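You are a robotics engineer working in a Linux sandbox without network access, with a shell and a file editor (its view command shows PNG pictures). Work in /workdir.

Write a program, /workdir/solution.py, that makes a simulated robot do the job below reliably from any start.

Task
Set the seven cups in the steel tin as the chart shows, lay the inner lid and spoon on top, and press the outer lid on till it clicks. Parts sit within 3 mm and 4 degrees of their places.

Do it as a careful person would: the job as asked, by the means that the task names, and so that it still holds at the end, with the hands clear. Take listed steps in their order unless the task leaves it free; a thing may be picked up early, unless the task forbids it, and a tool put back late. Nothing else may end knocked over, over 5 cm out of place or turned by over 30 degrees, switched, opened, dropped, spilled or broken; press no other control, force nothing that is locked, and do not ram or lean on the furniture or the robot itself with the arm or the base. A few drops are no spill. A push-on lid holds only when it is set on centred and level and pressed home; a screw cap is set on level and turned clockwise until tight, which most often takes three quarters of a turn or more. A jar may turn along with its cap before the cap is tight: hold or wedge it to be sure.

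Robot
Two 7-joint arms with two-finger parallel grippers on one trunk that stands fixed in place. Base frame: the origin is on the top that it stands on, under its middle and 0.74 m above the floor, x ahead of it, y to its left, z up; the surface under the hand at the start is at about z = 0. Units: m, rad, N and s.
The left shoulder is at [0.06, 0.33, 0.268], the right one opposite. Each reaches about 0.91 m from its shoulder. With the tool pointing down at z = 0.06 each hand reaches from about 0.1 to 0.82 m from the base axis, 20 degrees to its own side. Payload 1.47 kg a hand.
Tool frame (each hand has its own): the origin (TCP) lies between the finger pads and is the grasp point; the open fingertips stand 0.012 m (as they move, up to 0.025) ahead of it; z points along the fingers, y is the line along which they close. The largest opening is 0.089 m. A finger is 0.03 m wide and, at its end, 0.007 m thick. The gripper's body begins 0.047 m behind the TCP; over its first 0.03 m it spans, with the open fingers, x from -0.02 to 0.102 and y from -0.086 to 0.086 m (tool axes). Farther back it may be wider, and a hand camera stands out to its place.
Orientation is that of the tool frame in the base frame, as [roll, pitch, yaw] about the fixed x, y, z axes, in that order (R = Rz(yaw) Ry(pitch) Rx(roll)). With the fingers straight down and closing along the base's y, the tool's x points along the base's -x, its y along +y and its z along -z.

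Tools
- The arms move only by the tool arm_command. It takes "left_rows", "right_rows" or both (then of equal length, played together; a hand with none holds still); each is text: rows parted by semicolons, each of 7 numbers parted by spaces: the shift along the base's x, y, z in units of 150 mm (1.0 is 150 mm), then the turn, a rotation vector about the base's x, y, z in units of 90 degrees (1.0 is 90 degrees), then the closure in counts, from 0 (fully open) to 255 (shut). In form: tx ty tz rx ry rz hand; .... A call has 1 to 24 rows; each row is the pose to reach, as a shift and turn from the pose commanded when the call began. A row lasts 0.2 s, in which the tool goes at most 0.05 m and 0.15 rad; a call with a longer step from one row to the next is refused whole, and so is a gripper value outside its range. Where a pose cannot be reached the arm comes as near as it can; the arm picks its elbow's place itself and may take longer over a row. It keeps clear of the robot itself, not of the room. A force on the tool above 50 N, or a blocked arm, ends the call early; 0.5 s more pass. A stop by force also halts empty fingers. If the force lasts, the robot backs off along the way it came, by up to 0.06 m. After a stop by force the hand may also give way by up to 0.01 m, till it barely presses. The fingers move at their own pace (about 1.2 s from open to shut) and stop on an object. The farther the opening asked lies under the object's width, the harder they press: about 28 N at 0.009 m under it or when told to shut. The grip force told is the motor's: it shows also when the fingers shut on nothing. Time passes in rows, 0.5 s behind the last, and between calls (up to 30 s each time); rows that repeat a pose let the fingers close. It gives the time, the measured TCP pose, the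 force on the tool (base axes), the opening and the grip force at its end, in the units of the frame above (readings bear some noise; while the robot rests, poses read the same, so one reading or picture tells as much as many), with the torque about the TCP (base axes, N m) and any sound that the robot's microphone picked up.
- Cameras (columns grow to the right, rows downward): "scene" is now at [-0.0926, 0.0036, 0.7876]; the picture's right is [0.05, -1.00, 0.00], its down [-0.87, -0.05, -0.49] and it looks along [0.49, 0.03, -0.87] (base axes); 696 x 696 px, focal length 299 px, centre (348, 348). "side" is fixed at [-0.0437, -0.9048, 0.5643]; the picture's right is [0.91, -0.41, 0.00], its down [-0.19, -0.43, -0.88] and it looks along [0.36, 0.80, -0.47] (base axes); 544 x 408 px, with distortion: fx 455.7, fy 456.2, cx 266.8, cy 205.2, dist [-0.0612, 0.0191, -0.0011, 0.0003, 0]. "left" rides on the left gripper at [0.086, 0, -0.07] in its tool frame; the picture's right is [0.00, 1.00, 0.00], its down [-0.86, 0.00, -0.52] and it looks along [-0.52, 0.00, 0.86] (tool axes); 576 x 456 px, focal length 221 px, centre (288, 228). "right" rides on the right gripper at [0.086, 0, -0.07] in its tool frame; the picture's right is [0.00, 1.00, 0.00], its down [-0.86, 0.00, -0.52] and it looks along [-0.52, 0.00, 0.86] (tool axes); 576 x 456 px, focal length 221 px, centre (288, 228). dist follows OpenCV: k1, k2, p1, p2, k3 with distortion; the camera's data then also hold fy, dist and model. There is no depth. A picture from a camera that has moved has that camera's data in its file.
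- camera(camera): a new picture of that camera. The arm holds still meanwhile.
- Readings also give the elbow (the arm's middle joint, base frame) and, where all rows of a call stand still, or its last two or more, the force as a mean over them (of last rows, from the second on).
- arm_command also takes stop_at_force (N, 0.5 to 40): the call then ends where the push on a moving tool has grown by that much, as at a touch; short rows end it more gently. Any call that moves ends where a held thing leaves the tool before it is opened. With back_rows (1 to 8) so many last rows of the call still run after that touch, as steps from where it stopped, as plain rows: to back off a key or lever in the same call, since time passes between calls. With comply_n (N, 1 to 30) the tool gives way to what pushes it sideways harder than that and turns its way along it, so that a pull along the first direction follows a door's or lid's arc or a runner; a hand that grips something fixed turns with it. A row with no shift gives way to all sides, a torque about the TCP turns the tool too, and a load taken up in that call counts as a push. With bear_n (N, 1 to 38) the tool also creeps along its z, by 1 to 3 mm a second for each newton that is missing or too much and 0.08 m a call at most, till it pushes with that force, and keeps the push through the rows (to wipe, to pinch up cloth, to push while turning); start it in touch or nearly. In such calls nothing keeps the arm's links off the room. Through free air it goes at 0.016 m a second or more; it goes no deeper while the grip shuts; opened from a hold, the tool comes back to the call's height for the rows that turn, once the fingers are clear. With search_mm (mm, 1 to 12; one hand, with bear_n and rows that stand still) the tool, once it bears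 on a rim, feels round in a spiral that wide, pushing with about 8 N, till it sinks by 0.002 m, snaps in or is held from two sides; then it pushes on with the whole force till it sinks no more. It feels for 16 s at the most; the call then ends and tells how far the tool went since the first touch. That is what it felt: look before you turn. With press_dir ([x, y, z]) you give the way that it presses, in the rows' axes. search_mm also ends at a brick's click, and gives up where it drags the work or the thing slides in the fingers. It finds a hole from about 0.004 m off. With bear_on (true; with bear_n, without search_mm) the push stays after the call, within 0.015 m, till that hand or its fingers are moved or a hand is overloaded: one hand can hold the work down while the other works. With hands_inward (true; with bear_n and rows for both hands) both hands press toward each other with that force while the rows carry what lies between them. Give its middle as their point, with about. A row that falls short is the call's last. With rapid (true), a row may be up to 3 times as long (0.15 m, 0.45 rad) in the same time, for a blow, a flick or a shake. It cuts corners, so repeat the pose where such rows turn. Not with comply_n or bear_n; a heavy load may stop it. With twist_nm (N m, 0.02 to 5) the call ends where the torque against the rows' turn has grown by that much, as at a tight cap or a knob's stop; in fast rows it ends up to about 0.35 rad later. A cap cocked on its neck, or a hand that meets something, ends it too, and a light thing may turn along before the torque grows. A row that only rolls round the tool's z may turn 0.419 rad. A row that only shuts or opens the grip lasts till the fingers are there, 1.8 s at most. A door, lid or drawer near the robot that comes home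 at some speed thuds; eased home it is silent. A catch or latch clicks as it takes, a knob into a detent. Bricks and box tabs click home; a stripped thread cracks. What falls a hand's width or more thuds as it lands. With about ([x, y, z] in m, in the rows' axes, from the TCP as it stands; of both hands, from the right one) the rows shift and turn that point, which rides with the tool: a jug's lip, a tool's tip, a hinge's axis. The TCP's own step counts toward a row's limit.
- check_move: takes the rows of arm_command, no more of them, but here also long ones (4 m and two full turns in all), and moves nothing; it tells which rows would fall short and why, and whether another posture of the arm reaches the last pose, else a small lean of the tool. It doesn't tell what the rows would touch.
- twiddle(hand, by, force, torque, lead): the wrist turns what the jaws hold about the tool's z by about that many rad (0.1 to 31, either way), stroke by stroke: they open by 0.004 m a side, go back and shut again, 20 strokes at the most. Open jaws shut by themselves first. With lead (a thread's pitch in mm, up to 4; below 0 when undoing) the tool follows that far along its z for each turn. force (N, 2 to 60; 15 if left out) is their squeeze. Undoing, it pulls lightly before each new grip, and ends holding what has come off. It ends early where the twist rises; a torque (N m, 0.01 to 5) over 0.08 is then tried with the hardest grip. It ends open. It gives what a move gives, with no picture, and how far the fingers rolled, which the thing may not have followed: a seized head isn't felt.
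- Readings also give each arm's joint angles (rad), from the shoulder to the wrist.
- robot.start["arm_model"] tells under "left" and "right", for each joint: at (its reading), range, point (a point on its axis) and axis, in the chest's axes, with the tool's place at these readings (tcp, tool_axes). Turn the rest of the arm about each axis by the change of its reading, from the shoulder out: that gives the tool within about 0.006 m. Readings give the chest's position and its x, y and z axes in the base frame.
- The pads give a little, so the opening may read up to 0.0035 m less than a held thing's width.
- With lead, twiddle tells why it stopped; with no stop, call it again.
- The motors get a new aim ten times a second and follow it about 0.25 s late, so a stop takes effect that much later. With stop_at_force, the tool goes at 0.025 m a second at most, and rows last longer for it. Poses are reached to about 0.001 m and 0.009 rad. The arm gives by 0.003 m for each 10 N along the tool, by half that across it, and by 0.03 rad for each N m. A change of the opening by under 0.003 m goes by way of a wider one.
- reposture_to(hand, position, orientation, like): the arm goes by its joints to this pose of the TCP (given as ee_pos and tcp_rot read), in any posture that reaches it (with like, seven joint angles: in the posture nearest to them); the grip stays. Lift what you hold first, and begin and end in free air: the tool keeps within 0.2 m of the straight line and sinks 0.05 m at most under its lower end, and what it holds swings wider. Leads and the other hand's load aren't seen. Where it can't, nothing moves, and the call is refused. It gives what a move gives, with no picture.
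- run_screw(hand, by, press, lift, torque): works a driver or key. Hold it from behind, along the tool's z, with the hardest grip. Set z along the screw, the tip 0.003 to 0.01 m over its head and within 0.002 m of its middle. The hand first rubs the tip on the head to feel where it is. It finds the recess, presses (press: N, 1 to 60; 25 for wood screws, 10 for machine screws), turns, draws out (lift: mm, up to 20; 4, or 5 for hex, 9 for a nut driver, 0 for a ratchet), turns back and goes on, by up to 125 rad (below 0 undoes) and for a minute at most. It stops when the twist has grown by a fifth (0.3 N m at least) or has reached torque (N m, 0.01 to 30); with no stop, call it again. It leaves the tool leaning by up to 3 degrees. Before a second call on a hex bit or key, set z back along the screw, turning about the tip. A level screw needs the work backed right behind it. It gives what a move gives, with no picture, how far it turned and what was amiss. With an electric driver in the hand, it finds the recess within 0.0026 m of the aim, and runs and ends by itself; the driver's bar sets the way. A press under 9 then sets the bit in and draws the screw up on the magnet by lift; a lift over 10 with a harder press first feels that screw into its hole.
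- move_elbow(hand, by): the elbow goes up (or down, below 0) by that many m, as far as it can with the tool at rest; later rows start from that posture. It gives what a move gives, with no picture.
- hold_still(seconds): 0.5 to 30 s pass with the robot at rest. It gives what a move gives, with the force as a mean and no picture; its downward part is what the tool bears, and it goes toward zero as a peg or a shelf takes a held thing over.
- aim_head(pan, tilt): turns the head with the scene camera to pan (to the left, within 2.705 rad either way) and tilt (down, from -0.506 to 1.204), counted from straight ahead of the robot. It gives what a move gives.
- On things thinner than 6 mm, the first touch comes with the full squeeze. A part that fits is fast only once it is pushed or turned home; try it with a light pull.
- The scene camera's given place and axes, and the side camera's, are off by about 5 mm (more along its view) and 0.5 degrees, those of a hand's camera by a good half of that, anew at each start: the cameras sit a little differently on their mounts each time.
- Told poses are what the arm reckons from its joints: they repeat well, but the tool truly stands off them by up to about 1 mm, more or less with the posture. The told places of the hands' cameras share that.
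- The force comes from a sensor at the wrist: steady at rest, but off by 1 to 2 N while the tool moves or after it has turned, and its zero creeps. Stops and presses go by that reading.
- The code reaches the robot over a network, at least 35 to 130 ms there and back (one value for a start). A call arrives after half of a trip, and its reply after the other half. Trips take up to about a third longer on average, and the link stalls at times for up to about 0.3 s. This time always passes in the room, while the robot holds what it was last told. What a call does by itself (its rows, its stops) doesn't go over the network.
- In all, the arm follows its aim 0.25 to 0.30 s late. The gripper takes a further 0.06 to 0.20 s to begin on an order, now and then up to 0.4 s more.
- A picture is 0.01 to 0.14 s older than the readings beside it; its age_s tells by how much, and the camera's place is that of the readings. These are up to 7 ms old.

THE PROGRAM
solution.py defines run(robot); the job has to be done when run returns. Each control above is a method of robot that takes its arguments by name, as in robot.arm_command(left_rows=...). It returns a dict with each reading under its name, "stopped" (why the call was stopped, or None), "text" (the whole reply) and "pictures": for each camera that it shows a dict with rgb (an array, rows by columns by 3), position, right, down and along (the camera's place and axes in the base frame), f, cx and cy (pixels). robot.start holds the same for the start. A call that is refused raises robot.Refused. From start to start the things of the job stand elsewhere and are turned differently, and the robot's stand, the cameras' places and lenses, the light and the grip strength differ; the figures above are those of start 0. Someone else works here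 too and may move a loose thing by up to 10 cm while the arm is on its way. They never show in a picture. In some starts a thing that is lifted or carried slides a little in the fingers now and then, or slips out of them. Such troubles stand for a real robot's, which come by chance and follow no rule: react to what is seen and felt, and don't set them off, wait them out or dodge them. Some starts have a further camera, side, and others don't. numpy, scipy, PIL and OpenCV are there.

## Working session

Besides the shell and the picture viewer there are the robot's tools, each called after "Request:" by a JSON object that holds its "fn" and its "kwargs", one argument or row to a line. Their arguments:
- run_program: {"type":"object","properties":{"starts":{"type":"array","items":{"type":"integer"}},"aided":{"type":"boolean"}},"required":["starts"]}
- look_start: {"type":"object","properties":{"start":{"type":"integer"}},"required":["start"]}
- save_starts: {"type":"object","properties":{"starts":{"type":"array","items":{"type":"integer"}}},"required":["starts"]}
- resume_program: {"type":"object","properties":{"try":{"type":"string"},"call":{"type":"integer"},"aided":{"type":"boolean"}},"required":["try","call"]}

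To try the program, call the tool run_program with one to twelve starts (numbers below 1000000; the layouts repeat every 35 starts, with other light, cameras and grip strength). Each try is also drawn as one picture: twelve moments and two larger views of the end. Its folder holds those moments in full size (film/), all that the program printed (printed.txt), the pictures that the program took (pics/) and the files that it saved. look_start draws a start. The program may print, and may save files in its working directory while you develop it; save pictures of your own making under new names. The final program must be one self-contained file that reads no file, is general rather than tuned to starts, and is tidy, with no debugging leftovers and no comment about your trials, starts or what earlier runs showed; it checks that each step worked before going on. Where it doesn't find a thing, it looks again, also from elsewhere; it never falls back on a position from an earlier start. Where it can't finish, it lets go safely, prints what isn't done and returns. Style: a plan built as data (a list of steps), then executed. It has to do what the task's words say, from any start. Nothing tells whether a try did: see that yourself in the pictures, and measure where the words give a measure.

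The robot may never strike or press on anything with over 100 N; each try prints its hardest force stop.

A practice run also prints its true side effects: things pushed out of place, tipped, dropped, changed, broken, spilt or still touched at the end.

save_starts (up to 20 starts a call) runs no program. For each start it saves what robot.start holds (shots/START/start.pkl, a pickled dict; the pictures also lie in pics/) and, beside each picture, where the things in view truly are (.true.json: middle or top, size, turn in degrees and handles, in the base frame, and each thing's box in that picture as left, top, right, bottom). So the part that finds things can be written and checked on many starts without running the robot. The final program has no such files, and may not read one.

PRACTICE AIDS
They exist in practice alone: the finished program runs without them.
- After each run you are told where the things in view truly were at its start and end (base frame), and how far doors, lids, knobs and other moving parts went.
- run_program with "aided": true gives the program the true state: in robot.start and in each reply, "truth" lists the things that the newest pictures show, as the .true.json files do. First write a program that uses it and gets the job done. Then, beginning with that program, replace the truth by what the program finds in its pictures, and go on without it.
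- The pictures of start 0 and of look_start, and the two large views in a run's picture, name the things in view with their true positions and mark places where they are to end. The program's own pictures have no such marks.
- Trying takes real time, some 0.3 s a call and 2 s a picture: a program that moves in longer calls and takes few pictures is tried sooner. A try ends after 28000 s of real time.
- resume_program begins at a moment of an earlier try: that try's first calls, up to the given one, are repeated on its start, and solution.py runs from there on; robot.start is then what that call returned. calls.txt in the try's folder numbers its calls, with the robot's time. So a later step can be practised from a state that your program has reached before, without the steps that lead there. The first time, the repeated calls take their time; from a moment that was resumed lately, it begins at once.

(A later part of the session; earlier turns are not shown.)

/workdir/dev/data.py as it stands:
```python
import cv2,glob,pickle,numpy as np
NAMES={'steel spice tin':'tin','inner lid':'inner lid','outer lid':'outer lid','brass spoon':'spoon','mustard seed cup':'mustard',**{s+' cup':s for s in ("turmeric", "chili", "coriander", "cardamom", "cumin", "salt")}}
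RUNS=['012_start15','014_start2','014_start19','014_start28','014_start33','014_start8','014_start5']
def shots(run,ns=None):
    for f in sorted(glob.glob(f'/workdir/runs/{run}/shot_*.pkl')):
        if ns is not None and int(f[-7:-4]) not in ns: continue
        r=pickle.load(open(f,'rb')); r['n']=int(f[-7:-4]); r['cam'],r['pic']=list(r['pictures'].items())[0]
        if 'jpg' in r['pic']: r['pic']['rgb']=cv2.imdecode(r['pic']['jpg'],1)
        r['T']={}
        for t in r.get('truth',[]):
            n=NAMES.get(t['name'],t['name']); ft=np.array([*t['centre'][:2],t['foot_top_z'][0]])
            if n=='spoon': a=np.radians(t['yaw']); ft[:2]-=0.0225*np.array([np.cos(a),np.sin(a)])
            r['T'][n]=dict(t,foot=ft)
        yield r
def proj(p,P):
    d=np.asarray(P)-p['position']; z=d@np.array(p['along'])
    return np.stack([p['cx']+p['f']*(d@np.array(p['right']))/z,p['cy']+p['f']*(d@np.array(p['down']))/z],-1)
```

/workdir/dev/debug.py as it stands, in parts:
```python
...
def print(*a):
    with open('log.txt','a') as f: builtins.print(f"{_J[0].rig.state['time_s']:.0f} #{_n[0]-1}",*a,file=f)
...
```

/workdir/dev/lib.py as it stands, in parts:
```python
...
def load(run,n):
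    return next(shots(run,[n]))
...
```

View /workdir/view/a.png

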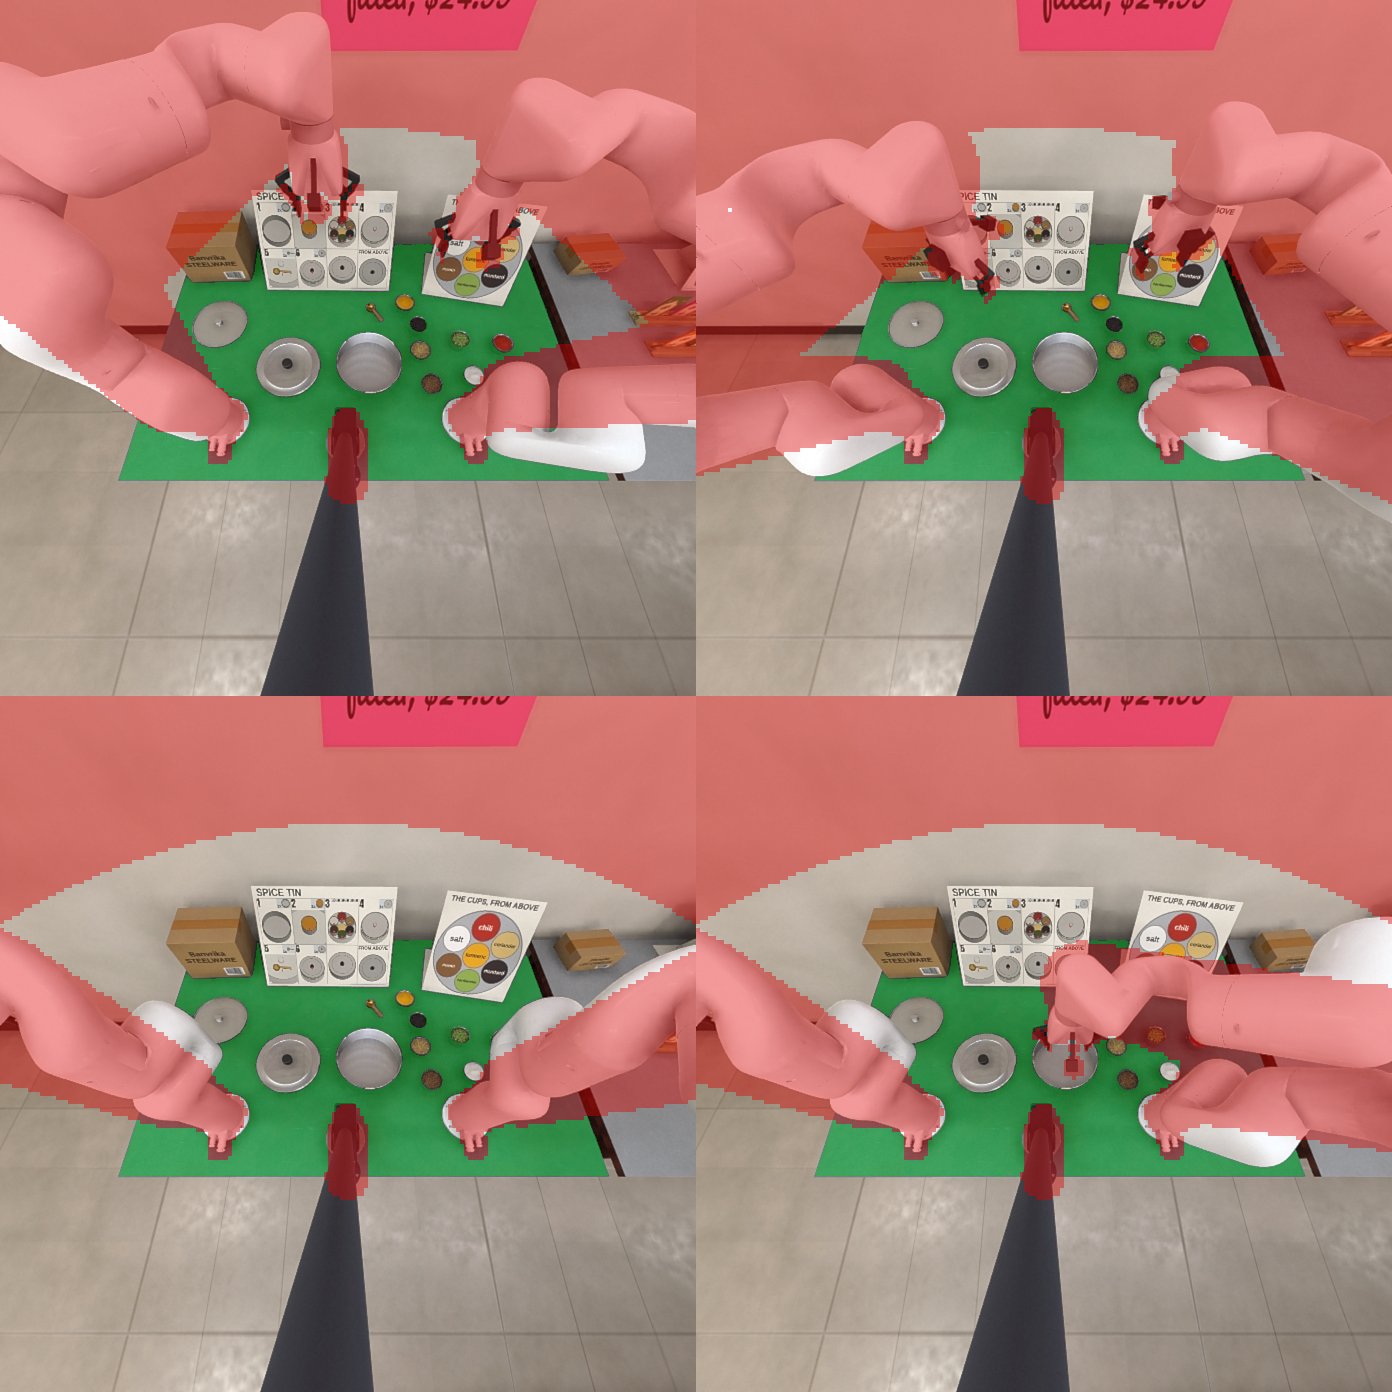

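```bash
cd /workdir/dev; ls ../shots | tr '\n' ' '; cat > t.py <<'E'
from data import *
import os,json
seen={}
for d in sorted(glob.glob('/workdir/runs/0[123]*')):
    run=os.path.basename(d); n=int(run.split('start')[1]); T={}
    for f in sorted(glob.glob(d+'/shot_00[0-6].pkl')):
        for t in pickle.load(open(f,'rb')).get('truth',[]):
            if t['name'] in('spice chart','leaflet','steel spice tin'): T[t['name']]=(*np.round(t['centre'][:2],3).tolist(),t['yaw'])
    if T: seen[n%35,n]=T
for k in sorted(seen):
    if k[0] in(21,26,22,23,19,2,5): print(k,seen[k].get('spice chart'),seen[k].get('leaflet'),seen[k].get('steel spice tin'))
E
./py t.py; ls /workdir/dev/*.py | xargs -n1 basename | tr '\n' ' '
```

```text
0 1 10 100 101 102 103 104 105 106 107 108 109 11 110 111 112 113 114 115 116 117 118 119 12 120 121 122 123 124 125 126 127 128 129 13 130 131 132 133 134 135 136 137 138 139 14 15 16 17 18 19 2 20 21 22 23 24 25 26 27 28 29 3 30 31 32 33 34 4 5 6 7 8 9 (2, 2) (0.606, -0.444, -90.0) (0.614, -0.061, -90.0) (0.277, -0.16, -98.0)
(2, 142) None (0.614, -0.061, -90.0) (0.277, -0.16, -98.0)
(2, 177) None (0.614, -0.061, -90.0) (0.277, -0.16, -98.0)
(5, 5) (0.616, -0.237, -90.0) (0.617, 0.162, -90.0) (0.204, -0.028, -172.0)
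(5, 145) (0.616, -0.237, -90.0) (0.617, 0.162, -90.0) (0.204, -0.028, -172.0)
(5, 180) (0.616, -0.237, -90.0) (0.617, 0.162, -90.0) (0.204, -0.028, -172.0)
(19, 19) (0.309, -0.346, -134.0) (0.611, -0.034, -133.0) (0.333, 0.121, -136.0)
(19, 54) (0.309, -0.346, -134.0) (0.611, -0.034, -133.0) (0.333, 0.121, -136.0)
(19, 159) (0.309, -0.346, -134.0) (0.611, -0.034, -133.0) (0.333, 0.121, -136.0)
(19, 194) (0.309, -0.346, -134.0) (0.611, -0.034, -133.0) (0.333, 0.121, -136.0)
(21, 161) (0.56, -0.412, -101.0) (0.603, 0.062, -91.0) (0.214, -0.066, 2.0)
(21, 196) (0.56, -0.412, -101.0) (0.603, 0.062, -91.0) (0.214, -0.066, 2.0)
(22, 162) (0.534, -0.395, -90.0) (0.569, 0.005, -90.0) (0.221, -0.115, -93.0)
(22, 197) (0.534, -0.395, -90.0) (0.569, 0.005, -90.0) (0.221, -0.115, -93.0)
(23, 163) (0.612, -0.286, -90.0) (0.614, 0.157, -89.0) (0.292, 0.051, -90.0)
(23, 198) (0.612, -0.286, -90.0) (0.614, 0.157, -89.0) (0.292, 0.051, -90.0)
(26, 166) (0.602, -0.34, -90.0) (0.604, 0.115, -94.0) (0.228, -0.014, 6.0)
(26, 201) (0.602, -0.34, -90.0) (0.604, 0.115, -94.0) (0.228, -0.014, 6.0)
a1.py a2.py a3.py aided.py aided_solution_backup.py brief.py c1.py c2.py cal_collect.py cal_eval.py col.py data.py debug.py e1.py e2.py e3.py e4.py e5.py held_eval.py held_sum.py kin0.py leaf.py leaf2.py leaf3.py leaf4.py lib.py lid_eval.py mc.py mont.py p31.py plan_test.py sa_collect.py sa_eval.py shots.py show.py sp_collect.py sp_eval.py sp_eval2.py t.py t2.py tab.py truth.py v1.py v10.py v11.py v12.py v13.py v14.py v15.py v2.py v3.py v4.py v5.py v6.py v7.py v8.py v9.py x3.py x_lid.py x_lid2.py xlib.py xlib2.py 
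```

```bash
cd /workdir/dev; wc -l src/*.py debug.py; cat src/1_head.py src/2_geom.py
```

```text
   99 src/1_head.py
  227 src/2_geom.py
  393 src/3_vision.py
  113 src/4_rig.py
  171 src/5_scout.py
  383 src/6_job.py
   91 debug.py
 1477 total
"""Pack the spice tin: seven cups as the chart shows, inner lid, spoon, outer lid.

Lengths are in metres and angles in radians, in the base frame. A pose of a hand
is (x, y, z, yaw, lean): yaw is the direction in which its camera sticks out, and
a positive lean tips the wrist that way, so that the fingers always close level.
"""
from collections import Counter
from contextlib import suppress
from copy import copy
from dataclasses import dataclass, replace
from itertools import islice, product

import cv2
import numpy as np
from scipy.ndimage import gaussian_filter1d, maximum_filter, maximum_filter1d, median_filter
from scipy.optimize import least_squares, linear_sum_assignment
from scipy.spatial import Delaunay
from scipy.spatial.transform import Rotation


# ---------------------------------------------------------------- the kit

@dataclass(frozen=True)
class Shape:
    radius: float         # of the whole outline
    edge: float           # radius of the circle by which a camera finds it
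    rim: float            # height of that circle above the part's foot
    top: float            # height of the whole part
    width: float = 0.0    # between the fingers
    hold: float = 0.0     # height of the TCP above the foot while it is held


CUP = Shape(radius=0.0285, edge=0.0284, rim=0.0355, top=0.036, width=0.057, hold=0.038)
SPICES = ("turmeric", "chili", "coriander", "mustard", "cardamom", "cumin", "salt")
SHAPES = {
    "tin": Shape(radius=0.0925, edge=0.0915, rim=0.0623, top=0.063),
    "inner lid": Shape(radius=0.0875, edge=0.0878, rim=0.0056, top=0.019, width=0.0215, hold=0.0323),
    "outer lid": Shape(radius=0.097, edge=0.0935, rim=0.0126, top=0.035, width=0.030, hold=0.0394),
    "spoon": Shape(radius=0.0135, edge=0.0135, rim=0.013, top=0.013, width=0.027, hold=0.028),
    **dict.fromkeys(SPICES, CUP),
    "salt": replace(CUP, rim=0.0363),   # against white, only the very top of the rim shows
}
BRIM_HOLD = 0.0496      # a cup that goes in next to others is held by its brim
SPOON_LENGTH = 0.0585   # from the middle of the bowl to the end of the handle
RING = 0.0595           # from the middle of the tin to the middle of an outer cup
BOARD_LEAN = np.radians(30)


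@dataclass
class Step:
    part: str
    offset: tuple         # its place from the tin's middle: up and left on the chart
    height: float         # of its foot in that place
    hold: float           # height of the TCP above its foot
    gap: float = 0.004    # how far above that place the first touch may come


@dataclass
class Load:
    """A part in the fingers."""
    part: str
    hold: float           # height of the TCP above its foot
    grasp: np.ndarray = None    # its foot in the tool frame
    turn: float = 0.0     # from the hand's yaw to the spoon's handle
    lean: float = 0.0     # of the hand, when the part is upright


@dataclass
class Stand:
    """Something that stands at the back: a board, a carton or the wall."""
    foot: np.ndarray      # middle of its front edge on the table
    back: float           # direction from the front to the back
    length: float
    height: float
    lean: float = 0.0


@dataclass
class Move:
    """A way to carry a part. picks and puts list (cost, pose), the best first."""
    hand: str
    hold: float
    picks: list
    puts: list
    spot: np.ndarray = None     # a stop on the table, where the part cannot go straight to its place
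    then: "Move" = None         # the move that goes on from there

    @property
    def cost(self):
        return sum(ways[0][0] for ways in (self.picks, self.puts) if ways) + (self.then.cost + 1 if self.then else 0)


class Setback(Exception):
    """A step has not worked as it should."""


class Blocked(Setback):
    """The arm could not go where it was meant to."""


# ---------------------------------------------------------------- arm geometry

BASES = {"left": np.array([0.06, 0.33]), "right": np.array([0.06, -0.33])}
OTHER = {"left": "right", "right": "left"}
SHOULDER_Z, UPPER_ARM, FOREARM, WRIST_OFFSET, HAND = 0.268, 0.2977, 0.3512, 0.076, 0.247
WIDE_OPEN = 0.0888
HOVER_Z = 0.14          # of an empty hand on its way
CARRY_Z = 0.079         # of a held part's foot on its way


def wrap(angle):
    return (angle + np.pi) % (2 * np.pi) - np.pi


def unit(angle):
    return np.stack([np.cos(angle), np.sin(angle)], -1)


def lifted(xy, z):
    return np.insert(xy, 2, z, axis=-1)


def tool_axes(poses):
    yaw, lean = poses[..., 3], poses[..., 4]
    c, s, cl, sl = np.cos(yaw), np.sin(yaw), np.cos(lean), np.sin(lean)
    rows = [[c * cl, s, -c * sl], [s * cl, -c, -s * sl], [-sl, 0 * c, -cl]]
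    return np.stack([np.stack(row, -1) for row in rows], -2)


def at_height(poses, z):
    result = poses.copy()
    result[..., 2] = z
    return result


def to_polar(hand, poses):
    """(reach, bearing, z, roll, lean) about the arm's own base."""
    x, y = np.moveaxis(poses[..., :2] - BASES[hand], -1, 0)
    bearing = np.arctan2(y, x)
    roll = wrap(poses[..., 3] - bearing)
    return np.stack([np.hypot(x, y), bearing, poses[..., 2], roll, poses[..., 4]], -1)


def from_polar(hand, polar):
    reach, bearing, z, roll, lean = np.moveaxis(np.asarray(polar, float), -1, 0)
    x, y = np.moveaxis(BASES[hand] + reach[..., None] * unit(bearing), -1, 0)
    return np.stack([x, y, z, bearing + roll, lean], -1)


def line(start, goal, pace):
    """Poses on the straight way to the goal, pace apart at most."""
    change = np.r_[goal[:3] - start[:3], wrap(goal[3:] - start[3:])]
    rows = max(np.linalg.norm(change[:3]) / pace, np.linalg.norm(change[3:]) / 0.1)
    return start + change * np.linspace(0, 1, int(rows) + 2)[1:, None]


def sweep(hand, stations):
    """Poses on the way round the arm's base through these polar stations."""
    legs = []
    for a, b in zip(stations, stations[1:]):
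        d = b - a
        rows = max(np.linalg.norm([d[0], d[1] * max(a[0], b[0]), d[2]]) / 0.035,
                   np.hypot(d[1] + d[3], d[4]) / 0.125)
        legs.append(a + d * np.linspace(0, 1, int(rows) + 2)[1:, None])
    return from_polar(hand, np.vstack(legs))


def wrist_place(hand, poses):
    """Reach, bearing and height of the wrist from the shoulder."""
    wrist = poses[..., :3] - HAND * tool_axes(poses)[..., 2] - np.r_[BASES[hand], SHOULDER_Z]
    x, y, z = np.moveaxis(wrist, -1, 0)
    return np.hypot(x, y), np.arctan2(y, x), z


def in_reach(hand, poses):
    reach, _, z = wrist_place(hand, poses)
    return (reach > 0.222) & (np.hypot(reach - WRIST_OFFSET, z) < 0.637)


def arm_angles(hand, poses):
    """Bearing, upper arm's lean and elbow's bend, with the elbow straight up."""
    reach, bearing, z = wrist_place(hand, poses)
    span = np.clip(np.hypot(reach - WRIST_OFFSET, z), 0.06, 0.648)
    at_shoulder = np.arccos((UPPER_ARM**2 + span**2 - FOREARM**2) / (2 * UPPER_ARM * span))
    bend = np.arccos((span**2 - UPPER_ARM**2 - FOREARM**2) / (2 * UPPER_ARM * FOREARM))
    return bearing, np.arctan2(reach - WRIST_OFFSET, z) - at_shoulder, bend


def easy_posture(hand, pose):
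    """Joint angles without any twist in the arm, for an upright hand."""
    bearing, lean, bend = arm_angles(hand, pose)
    shoulder, elbow = lean - 0.177, bend + 0.4
    sign = -1 if hand == "left" else 1
    return np.array([sign * bearing, shoulder, 0, elbow, 0, np.pi - shoulder - elbow,
                     sign * wrap(bearing - pose[3])])


def hand_balls(opening):
    """Balls (x, y, z, radius) in the tool frame that cover the hand and the wrist."""
    half = opening / 2
    balls = [(0.092, 0, -0.08, 0.024), (0.06, 0, -0.105, 0.012), (-0.045, 0, -0.1, 0.028),
             (0, 0, -0.17, 0.045), (0, 0, -0.24, 0.055)]
    for side in (-1, 1):
        balls += [(x, side * (half + 0.0035), z, 0.005)
                  for x, z in product((-0.011, 0, 0.011), (0.017, 0.003))]
        balls += [(0, side * (half + out), z, radius) for out, z, radius in (
            (0.008, 0.002, 0.007), (0.008, -0.02, 0.013), (0.022, -0.036, 0.012), (0.035, -0.055, 0.013))]
        balls += [(0, side * 0.028, -0.075, 0.032), (0, side * 0.02, -0.12, 0.04)]
    return np.array(balls)


def hand_at(poses, opening):
    """Middles and radii of those balls for a hand at these poses."""
    balls = hand_balls(opening)
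    return poses[..., None, :3] + balls[:, :3] @ np.swapaxes(tool_axes(poses), -1, -2), balls[:, 3]


def grip_poses(part, foot, hold, yaws, lean):
    """Poses that hold an upright part; a leaning hand turns about the ends of its pads."""
    poses = np.array([(*foot, yaw, lean) for yaw in yaws])
    poses[:, 2] += hold - 0.018 + (0 if part in SPICES else 0.014 * abs(np.sin(lean)))
    poses[:, :3] -= 0.018 * tool_axes(poses)[..., 2]
    return poses


def room_for(part):
    return SPOON_LENGTH if part == "spoon" else SHAPES[part].radius


class Table:
    """What is known to stand on the table, and how near a hand comes to it."""

    def __init__(self):
        self.feet = {}          # part -> middle of its foot (the spoon's: of its bowl)
        self.doubts = {}        # part -> how far off that may be
        self.spoon_yaw = 0.0    # from the bowl to the handle
        self.stands = []
        self.used = list(BASES.values())    # all places at which something has stood

    def put(self, part, foot, doubt, yaw=None):
        self.feet[part], self.doubts[part] = foot, doubt
        self.used.append(foot[:2])
        if part == "spoon" and yaw is not None:
            self.spoon_yaw = yaw

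    def taken(self, part, foot):
        """Whether another part is known to stand where this one would."""
        return any(np.linalg.norm((foot - there)[:2]) < 0.6 * (SHAPES[part].radius + SHAPES[other].radius)
                   for other, there in self.feet.items() if other != part)

    def drums(self, but):
        """(x, y, inner radius, outer radius, top) of everything that is round."""
        drums = [(0, 0, -1, 0.058, 0.13), (-0.09, 0, -1, 0.06, 0.9)]
        for base in BASES.values():
            drums += [(*base, -1, 0.064, 0.02), (*base, -1, 0.052, 0.33), (*base - (0.075, 0), -1, 0.03, 0.05)]
        for part, (x, y, z) in self.feet.items():
            shape = SHAPES[part]
            if part in but:
                continue
            drums.append((x, y, shape.radius - 0.002 if part == "tin" else -1, shape.radius, z + shape.rim))
            if part == "spoon":
                drums += [(*((x, y) + along * unit(self.spoon_yaw)), -1, 0.009, z + shape.top)
                          for along in (0.02, 0.035, 0.05)]
            elif shape.top > shape.rim:
                drums.append((x, y, -1, shape.width / 2, z + shape.top))
        return drums

    def distance(self, points, but=()):
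        xy, z = points[..., :2], points[..., 2]
        least = np.full(z.shape, np.inf)
        for x, y, inner, outer, top in self.drums(but):
            radius = np.hypot(xy[..., 0] - x, xy[..., 1] - y)
            least = np.minimum(least, np.maximum(np.maximum(radius - outer, inner - radius), z - top))
        for stand in self.stands:
            behind = (xy - stand.foot) @ unit(stand.back)
            beside = np.abs((xy - stand.foot) @ unit(stand.back + np.pi / 2)) - stand.length / 2
            before = z * np.sin(stand.lean) - behind * np.cos(stand.lean)
            least = np.minimum(least, np.maximum(np.maximum(before, beside), z - stand.height))
        return least

    def clearance(self, hand, poses, opening, but=(), load=None):
        """For each pose, the least gap round the hand, the elbow and a load."""
        points, radii = hand_at(poses, opening)
        gap = (self.distance(points, but) - radii).min(-1)
        bearing, lean, _ = arm_angles(hand, poses)
        elbow = np.concatenate([BASES[hand] + UPPER_ARM * np.sin(lean)[..., None] * unit(bearing),
                                SHOULDER_Z + UPPER_ARM * np.cos(lean)[..., None]], -1)
        gap = np.minimum(gap, self.distance(elbow, but) - 0.075)
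        if load:
            ring = lifted(room_for(load.part) * unit(np.arange(16) * np.pi / 8), -load.hold)
            gap = np.minimum(gap, self.distance(poses[..., None, :3] + ring, but).min(-1))
        return gap

    def clear_paths(self, hand, start, goal, opening, load=None):
        """Paths that keep off everything, the shortest first."""
        def gaps(poses):
            return self.clearance(hand, poses, opening, [load.part] if load else [], load)

        def detour(via):
            (reach, _), bearing, lift = via
            place = BASES[hand] + reach * unit(bearing)
            return np.linalg.norm(place - start[:2]) + np.linalg.norm(place - goal[:2]) + 3 * lift

        a, b = to_polar(hand, start), to_polar(hand, goal)
        reaches = ((0.25, 0), (0.33, 0), (0.42, 0), a[[0, 4]], b[[0, 4]])
        ways = [[a, b]]
        for (reach, lean), bearing, lift in sorted(product(reaches, np.arange(-1.5, 1.6, 0.3), (0, 0.08)), key=detour):
            z = max(a[2], b[2]) + lift
            turning = [np.array([reach, bearing, z, end[3], lean]) for end in (a, b)]
            ways.append([a, at_height(a, z), *turning, at_height(b, z), b] if lift else [a, *turning, b])
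        needed = min(0.009, gaps(np.array([start, goal])).min() - 0.003)
        for path in (sweep(hand, way) for way in ways):
            if in_reach(hand, path[2:]).all() and gaps(path).min() > needed:
                yield path

    def free_spots(self, part, near):
        """Places between the things on the table with room for the part, the nearest first."""
        grid = np.array(list(product(np.arange(0, 0.7, 0.025), np.arange(-0.7, 0.7, 0.025), [-0.05])))
        grid = grid[Delaunay(self.used).find_simplex(grid[:, :2]) >= 0]
        shunned = [((0, 0), 0.18), *((base, 0.24) for base in BASES.values())]
        shunned += [(self.feet["tin"][:2], 0.1)] if "tin" in self.feet else []
        for middle, least in shunned:
            grid = grid[np.linalg.norm(grid[:, :2] - middle, axis=1) > least]
        spots = grid[self.distance(grid, [part]) > room_for(part) + 0.025] * [1, 1, 0]
        return sorted(spots, key=lambda spot: np.linalg.norm(spot[:2] - near[:2]))
```

```bash
cd /workdir/dev; cat src/3_vision.py
```

```text
# ---------------------------------------------------------------- seeing

GRID = 0.0025
TABLE = np.stack(np.meshgrid(np.arange(-0.3, 1.0, GRID), np.arange(-0.9, 0.9, GRID), indexing="ij"), -1)
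RIM_WIDTH = 0.0015
MOUNT_SPREAD = np.repeat([0.003, 0.005], 3)
# Logarithms of a colour over the mat's: the mean, red less green, green less blue.
SPICE_TINTS = {"turmeric": (-0.04, 0.69, 1.1), "chili": (-0.36, 1.3, 0.32), "coriander": (0.23, 0.53, 0.44),
               "mustard": (-0.77, 0.48, 0.03), "cardamom": (0.04, 0.21, 0.63), "cumin": (-0.22, 0.67, 0.34),
               "salt": (0.78, 0.37, 0.04)}
CHART_TINTS = {"turmeric": (0.13, 0.70, 1.1), "chili": (-0.18, 1.3, 0.18), "coriander": (0.49, 0.53, 0.42),
               "mustard": (-0.51, 0.53, 0.04), "cardamom": (0.23, 0.22, 0.68), "cumin": (-0.05, 0.70, 0.39),
               "salt": (0.82, 0.39, 0.03)}


def disc(middle, inner, outer):
    """Points on a level ring."""
    return middle + lifted(np.linspace(inner, outer, 8)[:, None, None] * unit(np.arange(24) * np.pi / 12), 0)


class View:
    """A picture and its camera. The mount shifts and turns the camera in its own axes."""

    def __init__(self, picture, mount, robot_balls):
        self.picture = picture
        self.centre = np.array([picture["cx"], picture["cy"]]) - 0.5
        self.set_mount(mount)
        self.rgb = picture["rgb"].astype(np.float32)
        self.open = self.not_behind(*robot_balls)
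        red, green, blue = np.moveaxis(cv2.GaussianBlur(self.rgb, (0, 0), 0.7), -1, 0)
        redness = 2 * red / (green + blue + 1)
        cool = (green > 28) & (blue > 0.75 * green) & (self.open > 0)
        usual = np.median(np.append(redness[cool & (redness < 0.8)], 0.65))
        self.mat = (cool & (redness < 1.28 * usual)).astype(np.float32)
        self.mat_colour = np.array(cv2.mean(self.rgb, self.mat.astype(np.uint8))[:3])

    def set_mount(self, mount):
        axes = np.array([self.picture[name] for name in ("right", "down", "along")]).T
        self.position = self.picture["position"] + axes @ mount[:3]
        self.axes = axes @ Rotation.from_rotvec(mount[3:]).as_matrix()

    def turned(self, rotation, about):
        """The same picture, as though the camera and all that it shows had been turned about a point."""
        view = copy(self)
        view.position, view.axes = about + rotation @ (self.position - about), rotation @ self.axes
        return view

    def rays(self, pixels):
        return lifted((pixels - self.centre) / self.picture["f"], 1) @ self.axes.T

    def points(self, pixels, z):
        """Where the rays through these pixels come to the height z."""
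        rays = self.rays(pixels)
        return self.position + rays * (z - self.position[2]) / rays[..., 2:]

    def pixels(self, points):
        local = (points - self.position) @ self.axes
        return self.centre + self.picture["f"] * local[..., :2] / np.maximum(local[..., 2:], 1e-3)

    def pixel_size(self, point):
        return np.linalg.norm(point - self.position) / self.picture["f"]

    def doubt(self, point):
        """How far off a thing may be that is found there."""
        return 0.02 * np.linalg.norm(point - self.position)

    def not_behind(self, middles, radii):
        """1 at the pixels that look past these balls, and not too flatly at the table."""
        height, width = self.rgb.shape[:2]
        rays = self.rays(np.stack(np.meshgrid(np.arange(1.5, width, 4), np.arange(1.5, height, 4)), -1))
        rays /= np.linalg.norm(rays, axis=-1, keepdims=True)
        middles = middles - self.position
        tangents = (middles**2).sum(1) - radii**2
        hidden = (rays @ middles[tangents > 0.001].T > np.sqrt(tangents[tangents > 0.001])).any(-1)
        free = (~hidden & (rays[..., 2] < -0.42)).astype(np.float32)
        return cv2.resize(free, (width, height), interpolation=cv2.INTER_NEAREST)

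    def sample(self, image, points, outside=cv2.BORDER_CONSTANT):
        """The image at a table (rows by columns) of points."""
        pixels = np.clip(self.pixels(points), -9, 9999).astype(np.float32)
        return cv2.remap(image, pixels, None, cv2.INTER_LINEAR, borderMode=outside)

    def from_above(self, z):
        """Where on the table's grid the view is open, and where it shows mat, for things at the height z."""
        return np.moveaxis(self.sample(np.dstack([self.open, self.mat]), lifted(TABLE, z)), -1, 0)

    def tints(self, points):
        red, green, blue = np.moveaxis(np.log((self.sample(self.rgb, points) + 10) / (self.mat_colour + 10)), -1, 0)
        return np.stack([(red + green + blue) / 3, np.minimum(red - green, 1.3), np.minimum(green - blue, 1.1)], -1)

    def shows_mat_at(self, middle, radius):
        return self.sample(self.mat, disc(middle, 0.002, radius)).mean() > 0.5


# -- finding the parts anywhere in a view

@dataclass
class Sighting:
    part: str
    foot: np.ndarray
    score: float
    yaw: float = 0.0


def band_mean(image, inner, outer):
    n = int(outer / GRID) + 1
    radii = np.hypot(*np.mgrid[-n:n + 1, -n:n + 1]) * GRID
    band = ((radii >= inner) & (radii < outer)).astype(np.float32)
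    return cv2.filter2D(image, -1, band / band.sum(), borderType=cv2.BORDER_CONSTANT)


def find_discs(view, shape):
    """(score, middle) of the round things of this shape that have mat around them."""
    seen, mat = view.from_above(shape.rim)
    score, r = 1, shape.edge
    for inner, outer, wanted in ((0, r - 0.008, seen - mat), (r - 0.008, r - 0.002, seen - mat),
                                 (r + 0.003, r + 0.008, mat)):
        share = band_mean(seen, inner, outer)
        score = score * band_mean(wanted, inner, outer) / np.maximum(share, 0.65)
    score = cv2.GaussianBlur(score, (0, 0), 0.7)
    peaks = (score > 0.6) & (score == maximum_filter(score, int(2 * r / GRID)))
    return [(value, lifted(xy, shape.rim)) for value, xy in zip(score[peaks], TABLE[peaks])]


def spice_misfit(tints, usual):
    """How far each tint is from each spice's usual one."""
    return np.linalg.norm((tints[..., None, :] - [usual[spice] for spice in SPICES]) * (0.5, 1, 1), axis=-1)


def cup_spice(view, middle):
    """The spice whose colour shows there, or None."""
    misfits = spice_misfit(np.median(view.tints(disc(middle, 0.003, 0.015)), axis=(0, 1)), SPICE_TINTS)
    return SPICES[misfits.argmin()] if misfits.min() < 0.33 else None


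def has_black_knob(view, middle):
    """Whether the disc that shows there is plain steel with the outer lid's knob on it."""
    lid = SHAPES["outer lid"]
    middle = view.points(view.pixels(middle), lid.rim)
    knob = view.tints(disc(lifted(middle[:2], lid.top), 0.002, 0.024))
    around = view.tints(disc(middle, 0.04, 0.075))
    plain = np.percentile(around[..., 2], 85) < 0.3
    return plain and np.percentile(knob[..., 0], 15) < np.median(around[..., 0]) - 0.42


def spoon_sized_patches(mask):
    """The places on the table's grid of each such patch in the mask."""
    closed = cv2.morphologyEx(mask.astype(np.uint8), cv2.MORPH_CLOSE, np.ones((3, 3)))
    _, labels, stats, _ = cv2.connectedComponentsWithStats(closed)
    areas = stats[:, cv2.CC_STAT_AREA] * GRID**2
    return [TABLE[labels == label] for label in np.flatnonzero(np.abs(areas - 0.0011) < 0.0006)]


def find_spoon(view, z):
    """Sightings of yellow things of the spoon's size that lie at the height z. Glare may whiten the handle."""
    red, green, blue = np.moveaxis(view.sample(view.rgb * view.open[..., None], lifted(TABLE, z + 0.009)), -1, 0)
    brass = (red > 1.6 * blue + 5) & (green > 1.25 * blue) & (red > green)
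    for xy in spoon_sized_patches(brass) + spoon_sized_patches(brass | (red > 200)):
        axis = np.linalg.svd(xy - xy.mean(0), full_matrices=False)[2][0]
        axis *= np.sign((((xy - xy.mean(0)) @ axis)**3).sum())
        along = (xy - xy.mean(0)) @ axis
        bowl = lifted(xy.mean(0) + axis * (along.min() + 0.012), z + 0.009)
        on_mat = view.sample(view.mat, disc(bowl, 0.02, 0.028)).mean() > 0.4
        yellow = np.median(view.tints(disc(bowl, 0.002, 0.009))[..., 2]) > 0.7
        if 0.057 < np.ptp(along) < 0.088 and yellow and (on_mat or z > 0):
            yield Sighting("spoon", lifted(bowl[:2], z), 1, np.arctan2(axis[1], axis[0]))


def find_parts(view):
    """Sightings of all the parts that stand on the mat, the surest first."""
    sightings = list(find_spoon(view, 0))
    sightings += [Sighting(cup_spice(view, middle), middle * (1, 1, 0), score)
                  for score, middle in find_discs(view, CUP)]
    for part in ("tin", "inner lid", "outer lid"):
        sightings += [Sighting(part, middle * (1, 1, 0), score) for score, middle in find_discs(view, SHAPES[part])
                      if view.sample(view.open, disc(middle, 0, 0.015)).all()
                      and has_black_knob(view, middle) == (part == "outer lid")]
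    return sorted((sighting for sighting in sightings if sighting.part), key=lambda sighting: -sighting.score)


def find_in_tin(view, part, tin, z):
    """Sightings of a part that has come to lie in the tin with its foot at the height z."""
    if part == "spoon":
        return [spoon for spoon in find_spoon(view, z) if np.linalg.norm((spoon.foot - tin)[:2]) < 0.09]
    if part not in SPICES:
        return [Sighting(part, lifted(tin[:2], z), 1)] if part == "inner lid" else []
    feet = lifted(TABLE[np.linalg.norm(TABLE - tin[:2], axis=-1) < 0.064], z)
    marks = disc(np.array([0, 0, CUP.rim]), 0.008, 0.024).reshape(-1, 3)
    misfits = spice_misfit(view.tints(feet[:, None] + marks), SPICE_TINTS)[..., SPICES.index(part)]
    return [Sighting(part, feet[np.minimum(misfits, 0.4).mean(1).argmin()], 1)]


# -- the back of the table

def bare_mat(views):
    """The places on the table at which any of the views looks steeply at the mat."""
    bare = np.zeros(TABLE.shape[:2], bool)
    for view in views:
        steep = np.linalg.norm(TABLE - view.position[:2], axis=-1) < 1.5 * view.position[2]
        bare |= steep & (view.from_above(0)[1] > 0.5)
    bare = cv2.morphologyEx(bare.astype(np.uint8), cv2.MORPH_OPEN, np.ones((3, 3)))
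    _, labels, stats, _ = cv2.connectedComponentsWithStats(bare)
    return TABLE[(bare > 0) & (stats[labels, cv2.CC_STAT_AREA] * GRID**2 > 0.01)]


def stand_on(a, b, views, bare):
    """The upright carton or the leaning board whose front edge shows from a to b."""
    back, half = np.arctan2(a[0] - b[0], b[1] - a[1]), np.linalg.norm(b - a) / 2
    face = lifted(np.linspace(a, b, 15)[None] + 0.012 * unit(back), 0.025)
    tints = np.vstack([view.tints(face)[view.sample(view.open, face) > 0.99] for view in views])
    if ((tints[:, 1] > 0.45) & (tints[:, 2] > 0.27)).sum() > 0.4 * len(tints):
        return Stand((a + b) / 2, back, 2 * half + 0.02, 0.275)
    # Mat shows behind a board's ends, so the edge may go on till there is mat right behind it.
    axes = unit(np.array([back, back + np.pi / 2]))
    behind, beside = axes @ (bare - (a + b) / 2).T
    beside = beside[np.abs(behind - 0.025) < 0.005]
    left, right = (max(side[side > 0].min(initial=half + 0.06), half) + 0.02 for side in (beside, -beside))
    return Stand((a + b) / 2 + (left - right) / 2 * axes[1], back, left + right, 0.275, BOARD_LEAN)


def find_stands(views):
    """The direction to the table's back, and what stands where the mat is seen to end there."""
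    bare = bare_mat(views)
    _, (length, width), angle = cv2.minAreaRect(np.float32(bare * 1000))
    up = wrap(2 * np.radians(angle) + np.pi * (length > width)) / 2
    axes = unit(np.array([up, up + np.pi / 2]))
    backs, lefts = axes @ bare.T
    wall, columns = np.percentile(backs, 99.8), np.arange(-1.4, 1.4, 0.005)
    ends = np.full(len(columns), -np.inf)
    np.maximum.at(ends, np.searchsorted(columns, lefts), backs)
    ends = median_filter(np.where(ends > wall - 0.28, ends, wall - 0.2), 27) - 0.01
    corners = cv2.approxPolyDP(np.float32(np.c_[ends, columns] * 1000), 6, False)[:, 0] / 1000 @ axes
    edges = [(a, b) for a, b in zip(corners, corners[1:]) if (b - a) @ axes[1] > 0.8 * np.linalg.norm(b - a)]
    return up, [Stand(wall * axes[0], up, 5, 5), *(stand_on(a, b, views, bare) for a, b in edges)]


def chart_readings(view, stand):
    """(misfit, spices) for each place along a leaning stand at which the chart might be."""
    left = lifted(unit(stand.back + np.pi / 2), 0)
    slope = lifted(np.sin(stand.lean) * unit(stand.back), np.cos(stand.lean))
    discs = np.vstack([(0, 0), 0.083 * unit(np.arange(6) * np.pi / 3)]) + (0.138, 0)
    marks = (discs[:, None] + 0.021 * unit(np.arange(16) * np.pi / 8)) @ np.array([slope, left])
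    for along in np.arange(-stand.length / 2, stand.length / 2, 0.01):
        points = lifted(stand.foot, 0) + along * left + marks
        shown = view.sample(view.open, points).min(1) > 0.5
        if shown.sum() >= 6:
            misfits = np.ones((7, 7)) * 0.3
            misfits[shown] = np.median(spice_misfit(view.tints(points)[shown], CHART_TINTS), axis=1)
            rows, spices = linear_sum_assignment(misfits)
            yield np.sqrt((misfits[rows, spices]**2).mean()), [SPICES[k] for k in spices]


def read_chart(views, stands):
    """The spices on the chart: the middle one, then the ring anticlockwise from the top; or None."""
    readings = [reading for view, stand in product(views, stands) if stand.lean
                for reading in chart_readings(view, stand)]
    misfit, spices = min(readings, default=(1, None))
    return spices if misfit < 0.2 else None


# -- measuring a part whose place is roughly known

@dataclass
class Rim:
    middle: np.ndarray
    radius: float
    share: float            # of the circle in view that shows as an edge
    pixels: np.ndarray


def salt_on_mat(part, middle):
    return part == "salt" and middle[2] < CUP.rim + 0.002


def rim_edges(view, middle, radii, angles, part):
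    """How strongly each radius at each angle looks like the outer edge of a steel rim."""
    fan = unit(angles[:, None] + np.linspace(-0.025, 0.025, 5)).reshape(-1, 2)
    strip = view.sample(view.rgb, middle + lifted(radii[:, None, None] * fan, 0), cv2.BORDER_REPLICATE)
    strip = strip.reshape(len(radii), len(angles), -1, 3).mean(2)
    step = radii[1] - radii[0]
    per_pixel = view.pixel_size(middle) / step
    slope = gaussian_filter1d(strip, 0.6 * per_pixel, axis=0, order=1, mode="nearest") * per_pixel
    edges = np.clip(-slope[..., 0], 0, None)        # the red falls from the rim outward
    if salt_on_mat(part, middle):                   # and it falls more than the green
        edges = np.clip(slope[..., 1] - 2 * slope[..., 0], 0, None)
    elif part in SPICES and part != "salt":         # the blue rises from the spice to the rim
        edges += np.clip(np.roll(slope[..., 2], round(RIM_WIDTH / step), axis=0), 0, None)
    elif part == "outer lid":                       # its lip shows on the camera's side
        x, y, _ = view.position - middle
        edges[:, np.cos(angles - np.arctan2(y, x)) > 0.77] = 0
    return edges


def find_rim(view, part, guess, radius, reach, stretch):
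    """The level circle within reach of the guess whose radius is off by stretch at most."""
    angles, step = np.linspace(0, 2 * np.pi, 96, endpoint=False), 0.00025
    rays, span = unit(angles), 1.5 * reach + stretch + 0.003
    radii = np.arange(max(radius - span, 0.004), radius + span, step)
    edges = rim_edges(view, guess, radii, angles, part)
    votes = maximum_filter1d(edges / (edges + 10), 3, axis=0)
    if part not in SPICES or salt_on_mat(part, guess):  # the outermost edge has the mat beside it
        beside = (radii + 3 * view.pixel_size(guess))[:, None, None] * rays
        votes *= 0.4 + view.sample(view.mat, guess + lifted(beside, 0))
    shifts = np.array(list(product(np.arange(-reach, reach + 1e-6, 0.00075), repeat=2)))
    sizes = radius + np.arange(-stretch, stretch + 1e-6, 0.0005)
    along = shifts @ rays.T
    ends = along + np.sqrt(np.clip(sizes[:, None, None]**2 - (shifts**2).sum(1)[:, None] + along**2, 0, None))
    rows = np.clip(((ends - radii[0]) / step).round().astype(int), 0, len(radii) - 1)
    size, shift = np.unravel_index(votes[rows, np.arange(len(rays))].sum(-1).argmax(), rows.shape[:2])
    circle = np.r_[guess[:2] + shifts[shift], sizes[size]]

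    def errors(circle):
        return np.r_[np.linalg.norm(points - circle[:2], axis=1) - circle[2], 0.3 * (circle[2] - radius)] * 1000

    for window in (0.0016, 0.001):
        radii = circle[2] + np.arange(-40, 41) * 0.0001
        near = np.abs(radii - circle[2]) < window
        edges = rim_edges(view, lifted(circle[:2], guess[2]), radii, angles, part)[near]
        peaks = edges.argmax(0)
        good = (edges.max(0) > 4) & (peaks > 0) & (peaks < len(edges) - 1)
        points = circle[:2] + (radii[near][peaks, None] * rays)[good]
        circle = least_squares(errors, circle, loss="cauchy", f_scale=0.3, x_scale=0.001).x
    points = points[np.abs(errors(circle)[:-1]) < 0.6]
    middle = lifted(circle[:2], guess[2])
    in_view = view.sample(view.open, middle + lifted(circle[2] * rays[None], 0)).sum()
    return Rim(middle, circle[2], len(points) / max(in_view, len(rays) / 2), view.pixels(lifted(points, guess[2])))


def find_knob(view, guess):
    """(foot, share of the outline that shows) of the inner lid, by the flat top of its knob."""
    grey = cv2.GaussianBlur(view.rgb.mean(2), (0, 0), 0.6)
    slopes = np.hypot(*np.gradient(grey))
    feet = guess + lifted(np.array(list(product(np.arange(-0.015, 0.015, 0.0005), repeat=2))), 0)
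    rays, top = unit(np.arange(32) * np.pi / 16), SHAPES["inner lid"].top
    flat, *outline = (view.sample(slopes, feet[:, None] + lifted(radius * rays, top))
                      for radius in (0.007, 0.0098, 0.0106))
    votes = np.tanh((np.maximum(*outline) - flat) / 4)
    best = votes.sum(1).argmax()
    return feet[best], (votes[best] > 0.3).mean()


def spoon_outline(towards):
    """Points (along, across, z) on the spoon's outline and their outward normals, seen from that direction."""
    angles = np.array([a for a in np.arange(0.5, 5.9, 0.15) if np.cos(a - towards) < 0.2])
    outline = [(*0.0135 * unit(a), 0.013, *unit(a)) for a in angles]
    outline += [(x, side * (0.0028 + 0.05 * x), 0.0157 - 0.233 * x, 0, side)
                for x, side in product(np.arange(0.022, 0.058, 0.003), (-1, 1))]
    outline += [(SPOON_LENGTH, y, 0.002, 1, 0) for y in np.linspace(-0.004, 0.004, 8)]
    return np.array(outline)[:, :3], lifted(np.array(outline)[:, 3:], 0)


def fit_spoon(view, foot, yaw, height_known):
    """(foot, yaw, share of the outline that shows) of the spoon near this guess."""
    contrast = view.rgb @ np.float32([0.5, 0.5, -1] if foot[2] > 0.02 else [1, 0, -0.5])    # with steel or mat
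    sight = (view.position - foot) / (view.position - foot)[2]
    points, normals = spoon_outline(np.arctan2(sight[1], sight[0]) - yaw)
    steps = np.arange(-3, 4)
    tries = np.array(list(product(steps, steps, steps, [0] if height_known else steps[1:-1])))

    def refined(foot, yaw, sizes):
        for size in sizes:
            feet = foot + size * (lifted(tries[:, :2], 0) + 1.2 * tries[:, 3:] * sight)
            yaws = yaw + size * tries[:, 2] / 0.04
            turns = Rotation.from_euler("z", yaws[:, None]).as_matrix().swapaxes(1, 2)
            inside, outside = (view.sample(contrast, feet[:, None] + (points + out * normals) @ turns)
                               for out in np.array([-1, 1]) * max(size, 0.0009))
            votes = np.tanh((inside - outside) / 60)
            best = votes.sum(1).argmax()
            foot, yaw = feet[best], yaws[best]
        return foot, yaw, votes[best]

    # Glare can whiten the handle and lead the coarse steps astray, so the fine ones also run alone.
    fits = [refined(foot, yaw, (*coarse, 0.0008, 0.0004, 0.0002)) for coarse in ((), (0.003, 0.0015))]
    foot, yaw, votes = max(fits, key=lambda fit: fit[2].sum())
    return foot, yaw, (votes > 0.2).mean()


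def fit_mount(views, rims):
    """The camera's mount that puts the tin's rim, seen from all round, on one circle; its middle; the misfit."""
    def errors(x):
        misses = [x[:6] / MOUNT_SPREAD]
        for view, rim in zip(views, rims):
            view.set_mount(x[:6])
            points = view.points(rim.pixels, rim.middle[2])[:, :2]
            misses.append((np.linalg.norm(points - x[6:], axis=1) - SHAPES["tin"].edge) / 0.0008)
        return np.concatenate(misses)

    start = np.r_[np.zeros(6), np.mean([rim.middle[:2] for rim in rims], 0)]
    limits = np.r_[4 * MOUNT_SPREAD, np.inf, np.inf]
    x = least_squares(errors, start, bounds=(-limits, limits), loss="soft_l1", x_scale=0.001).x
    return x[:6], x[6:], np.abs(errors(x)).mean()
```

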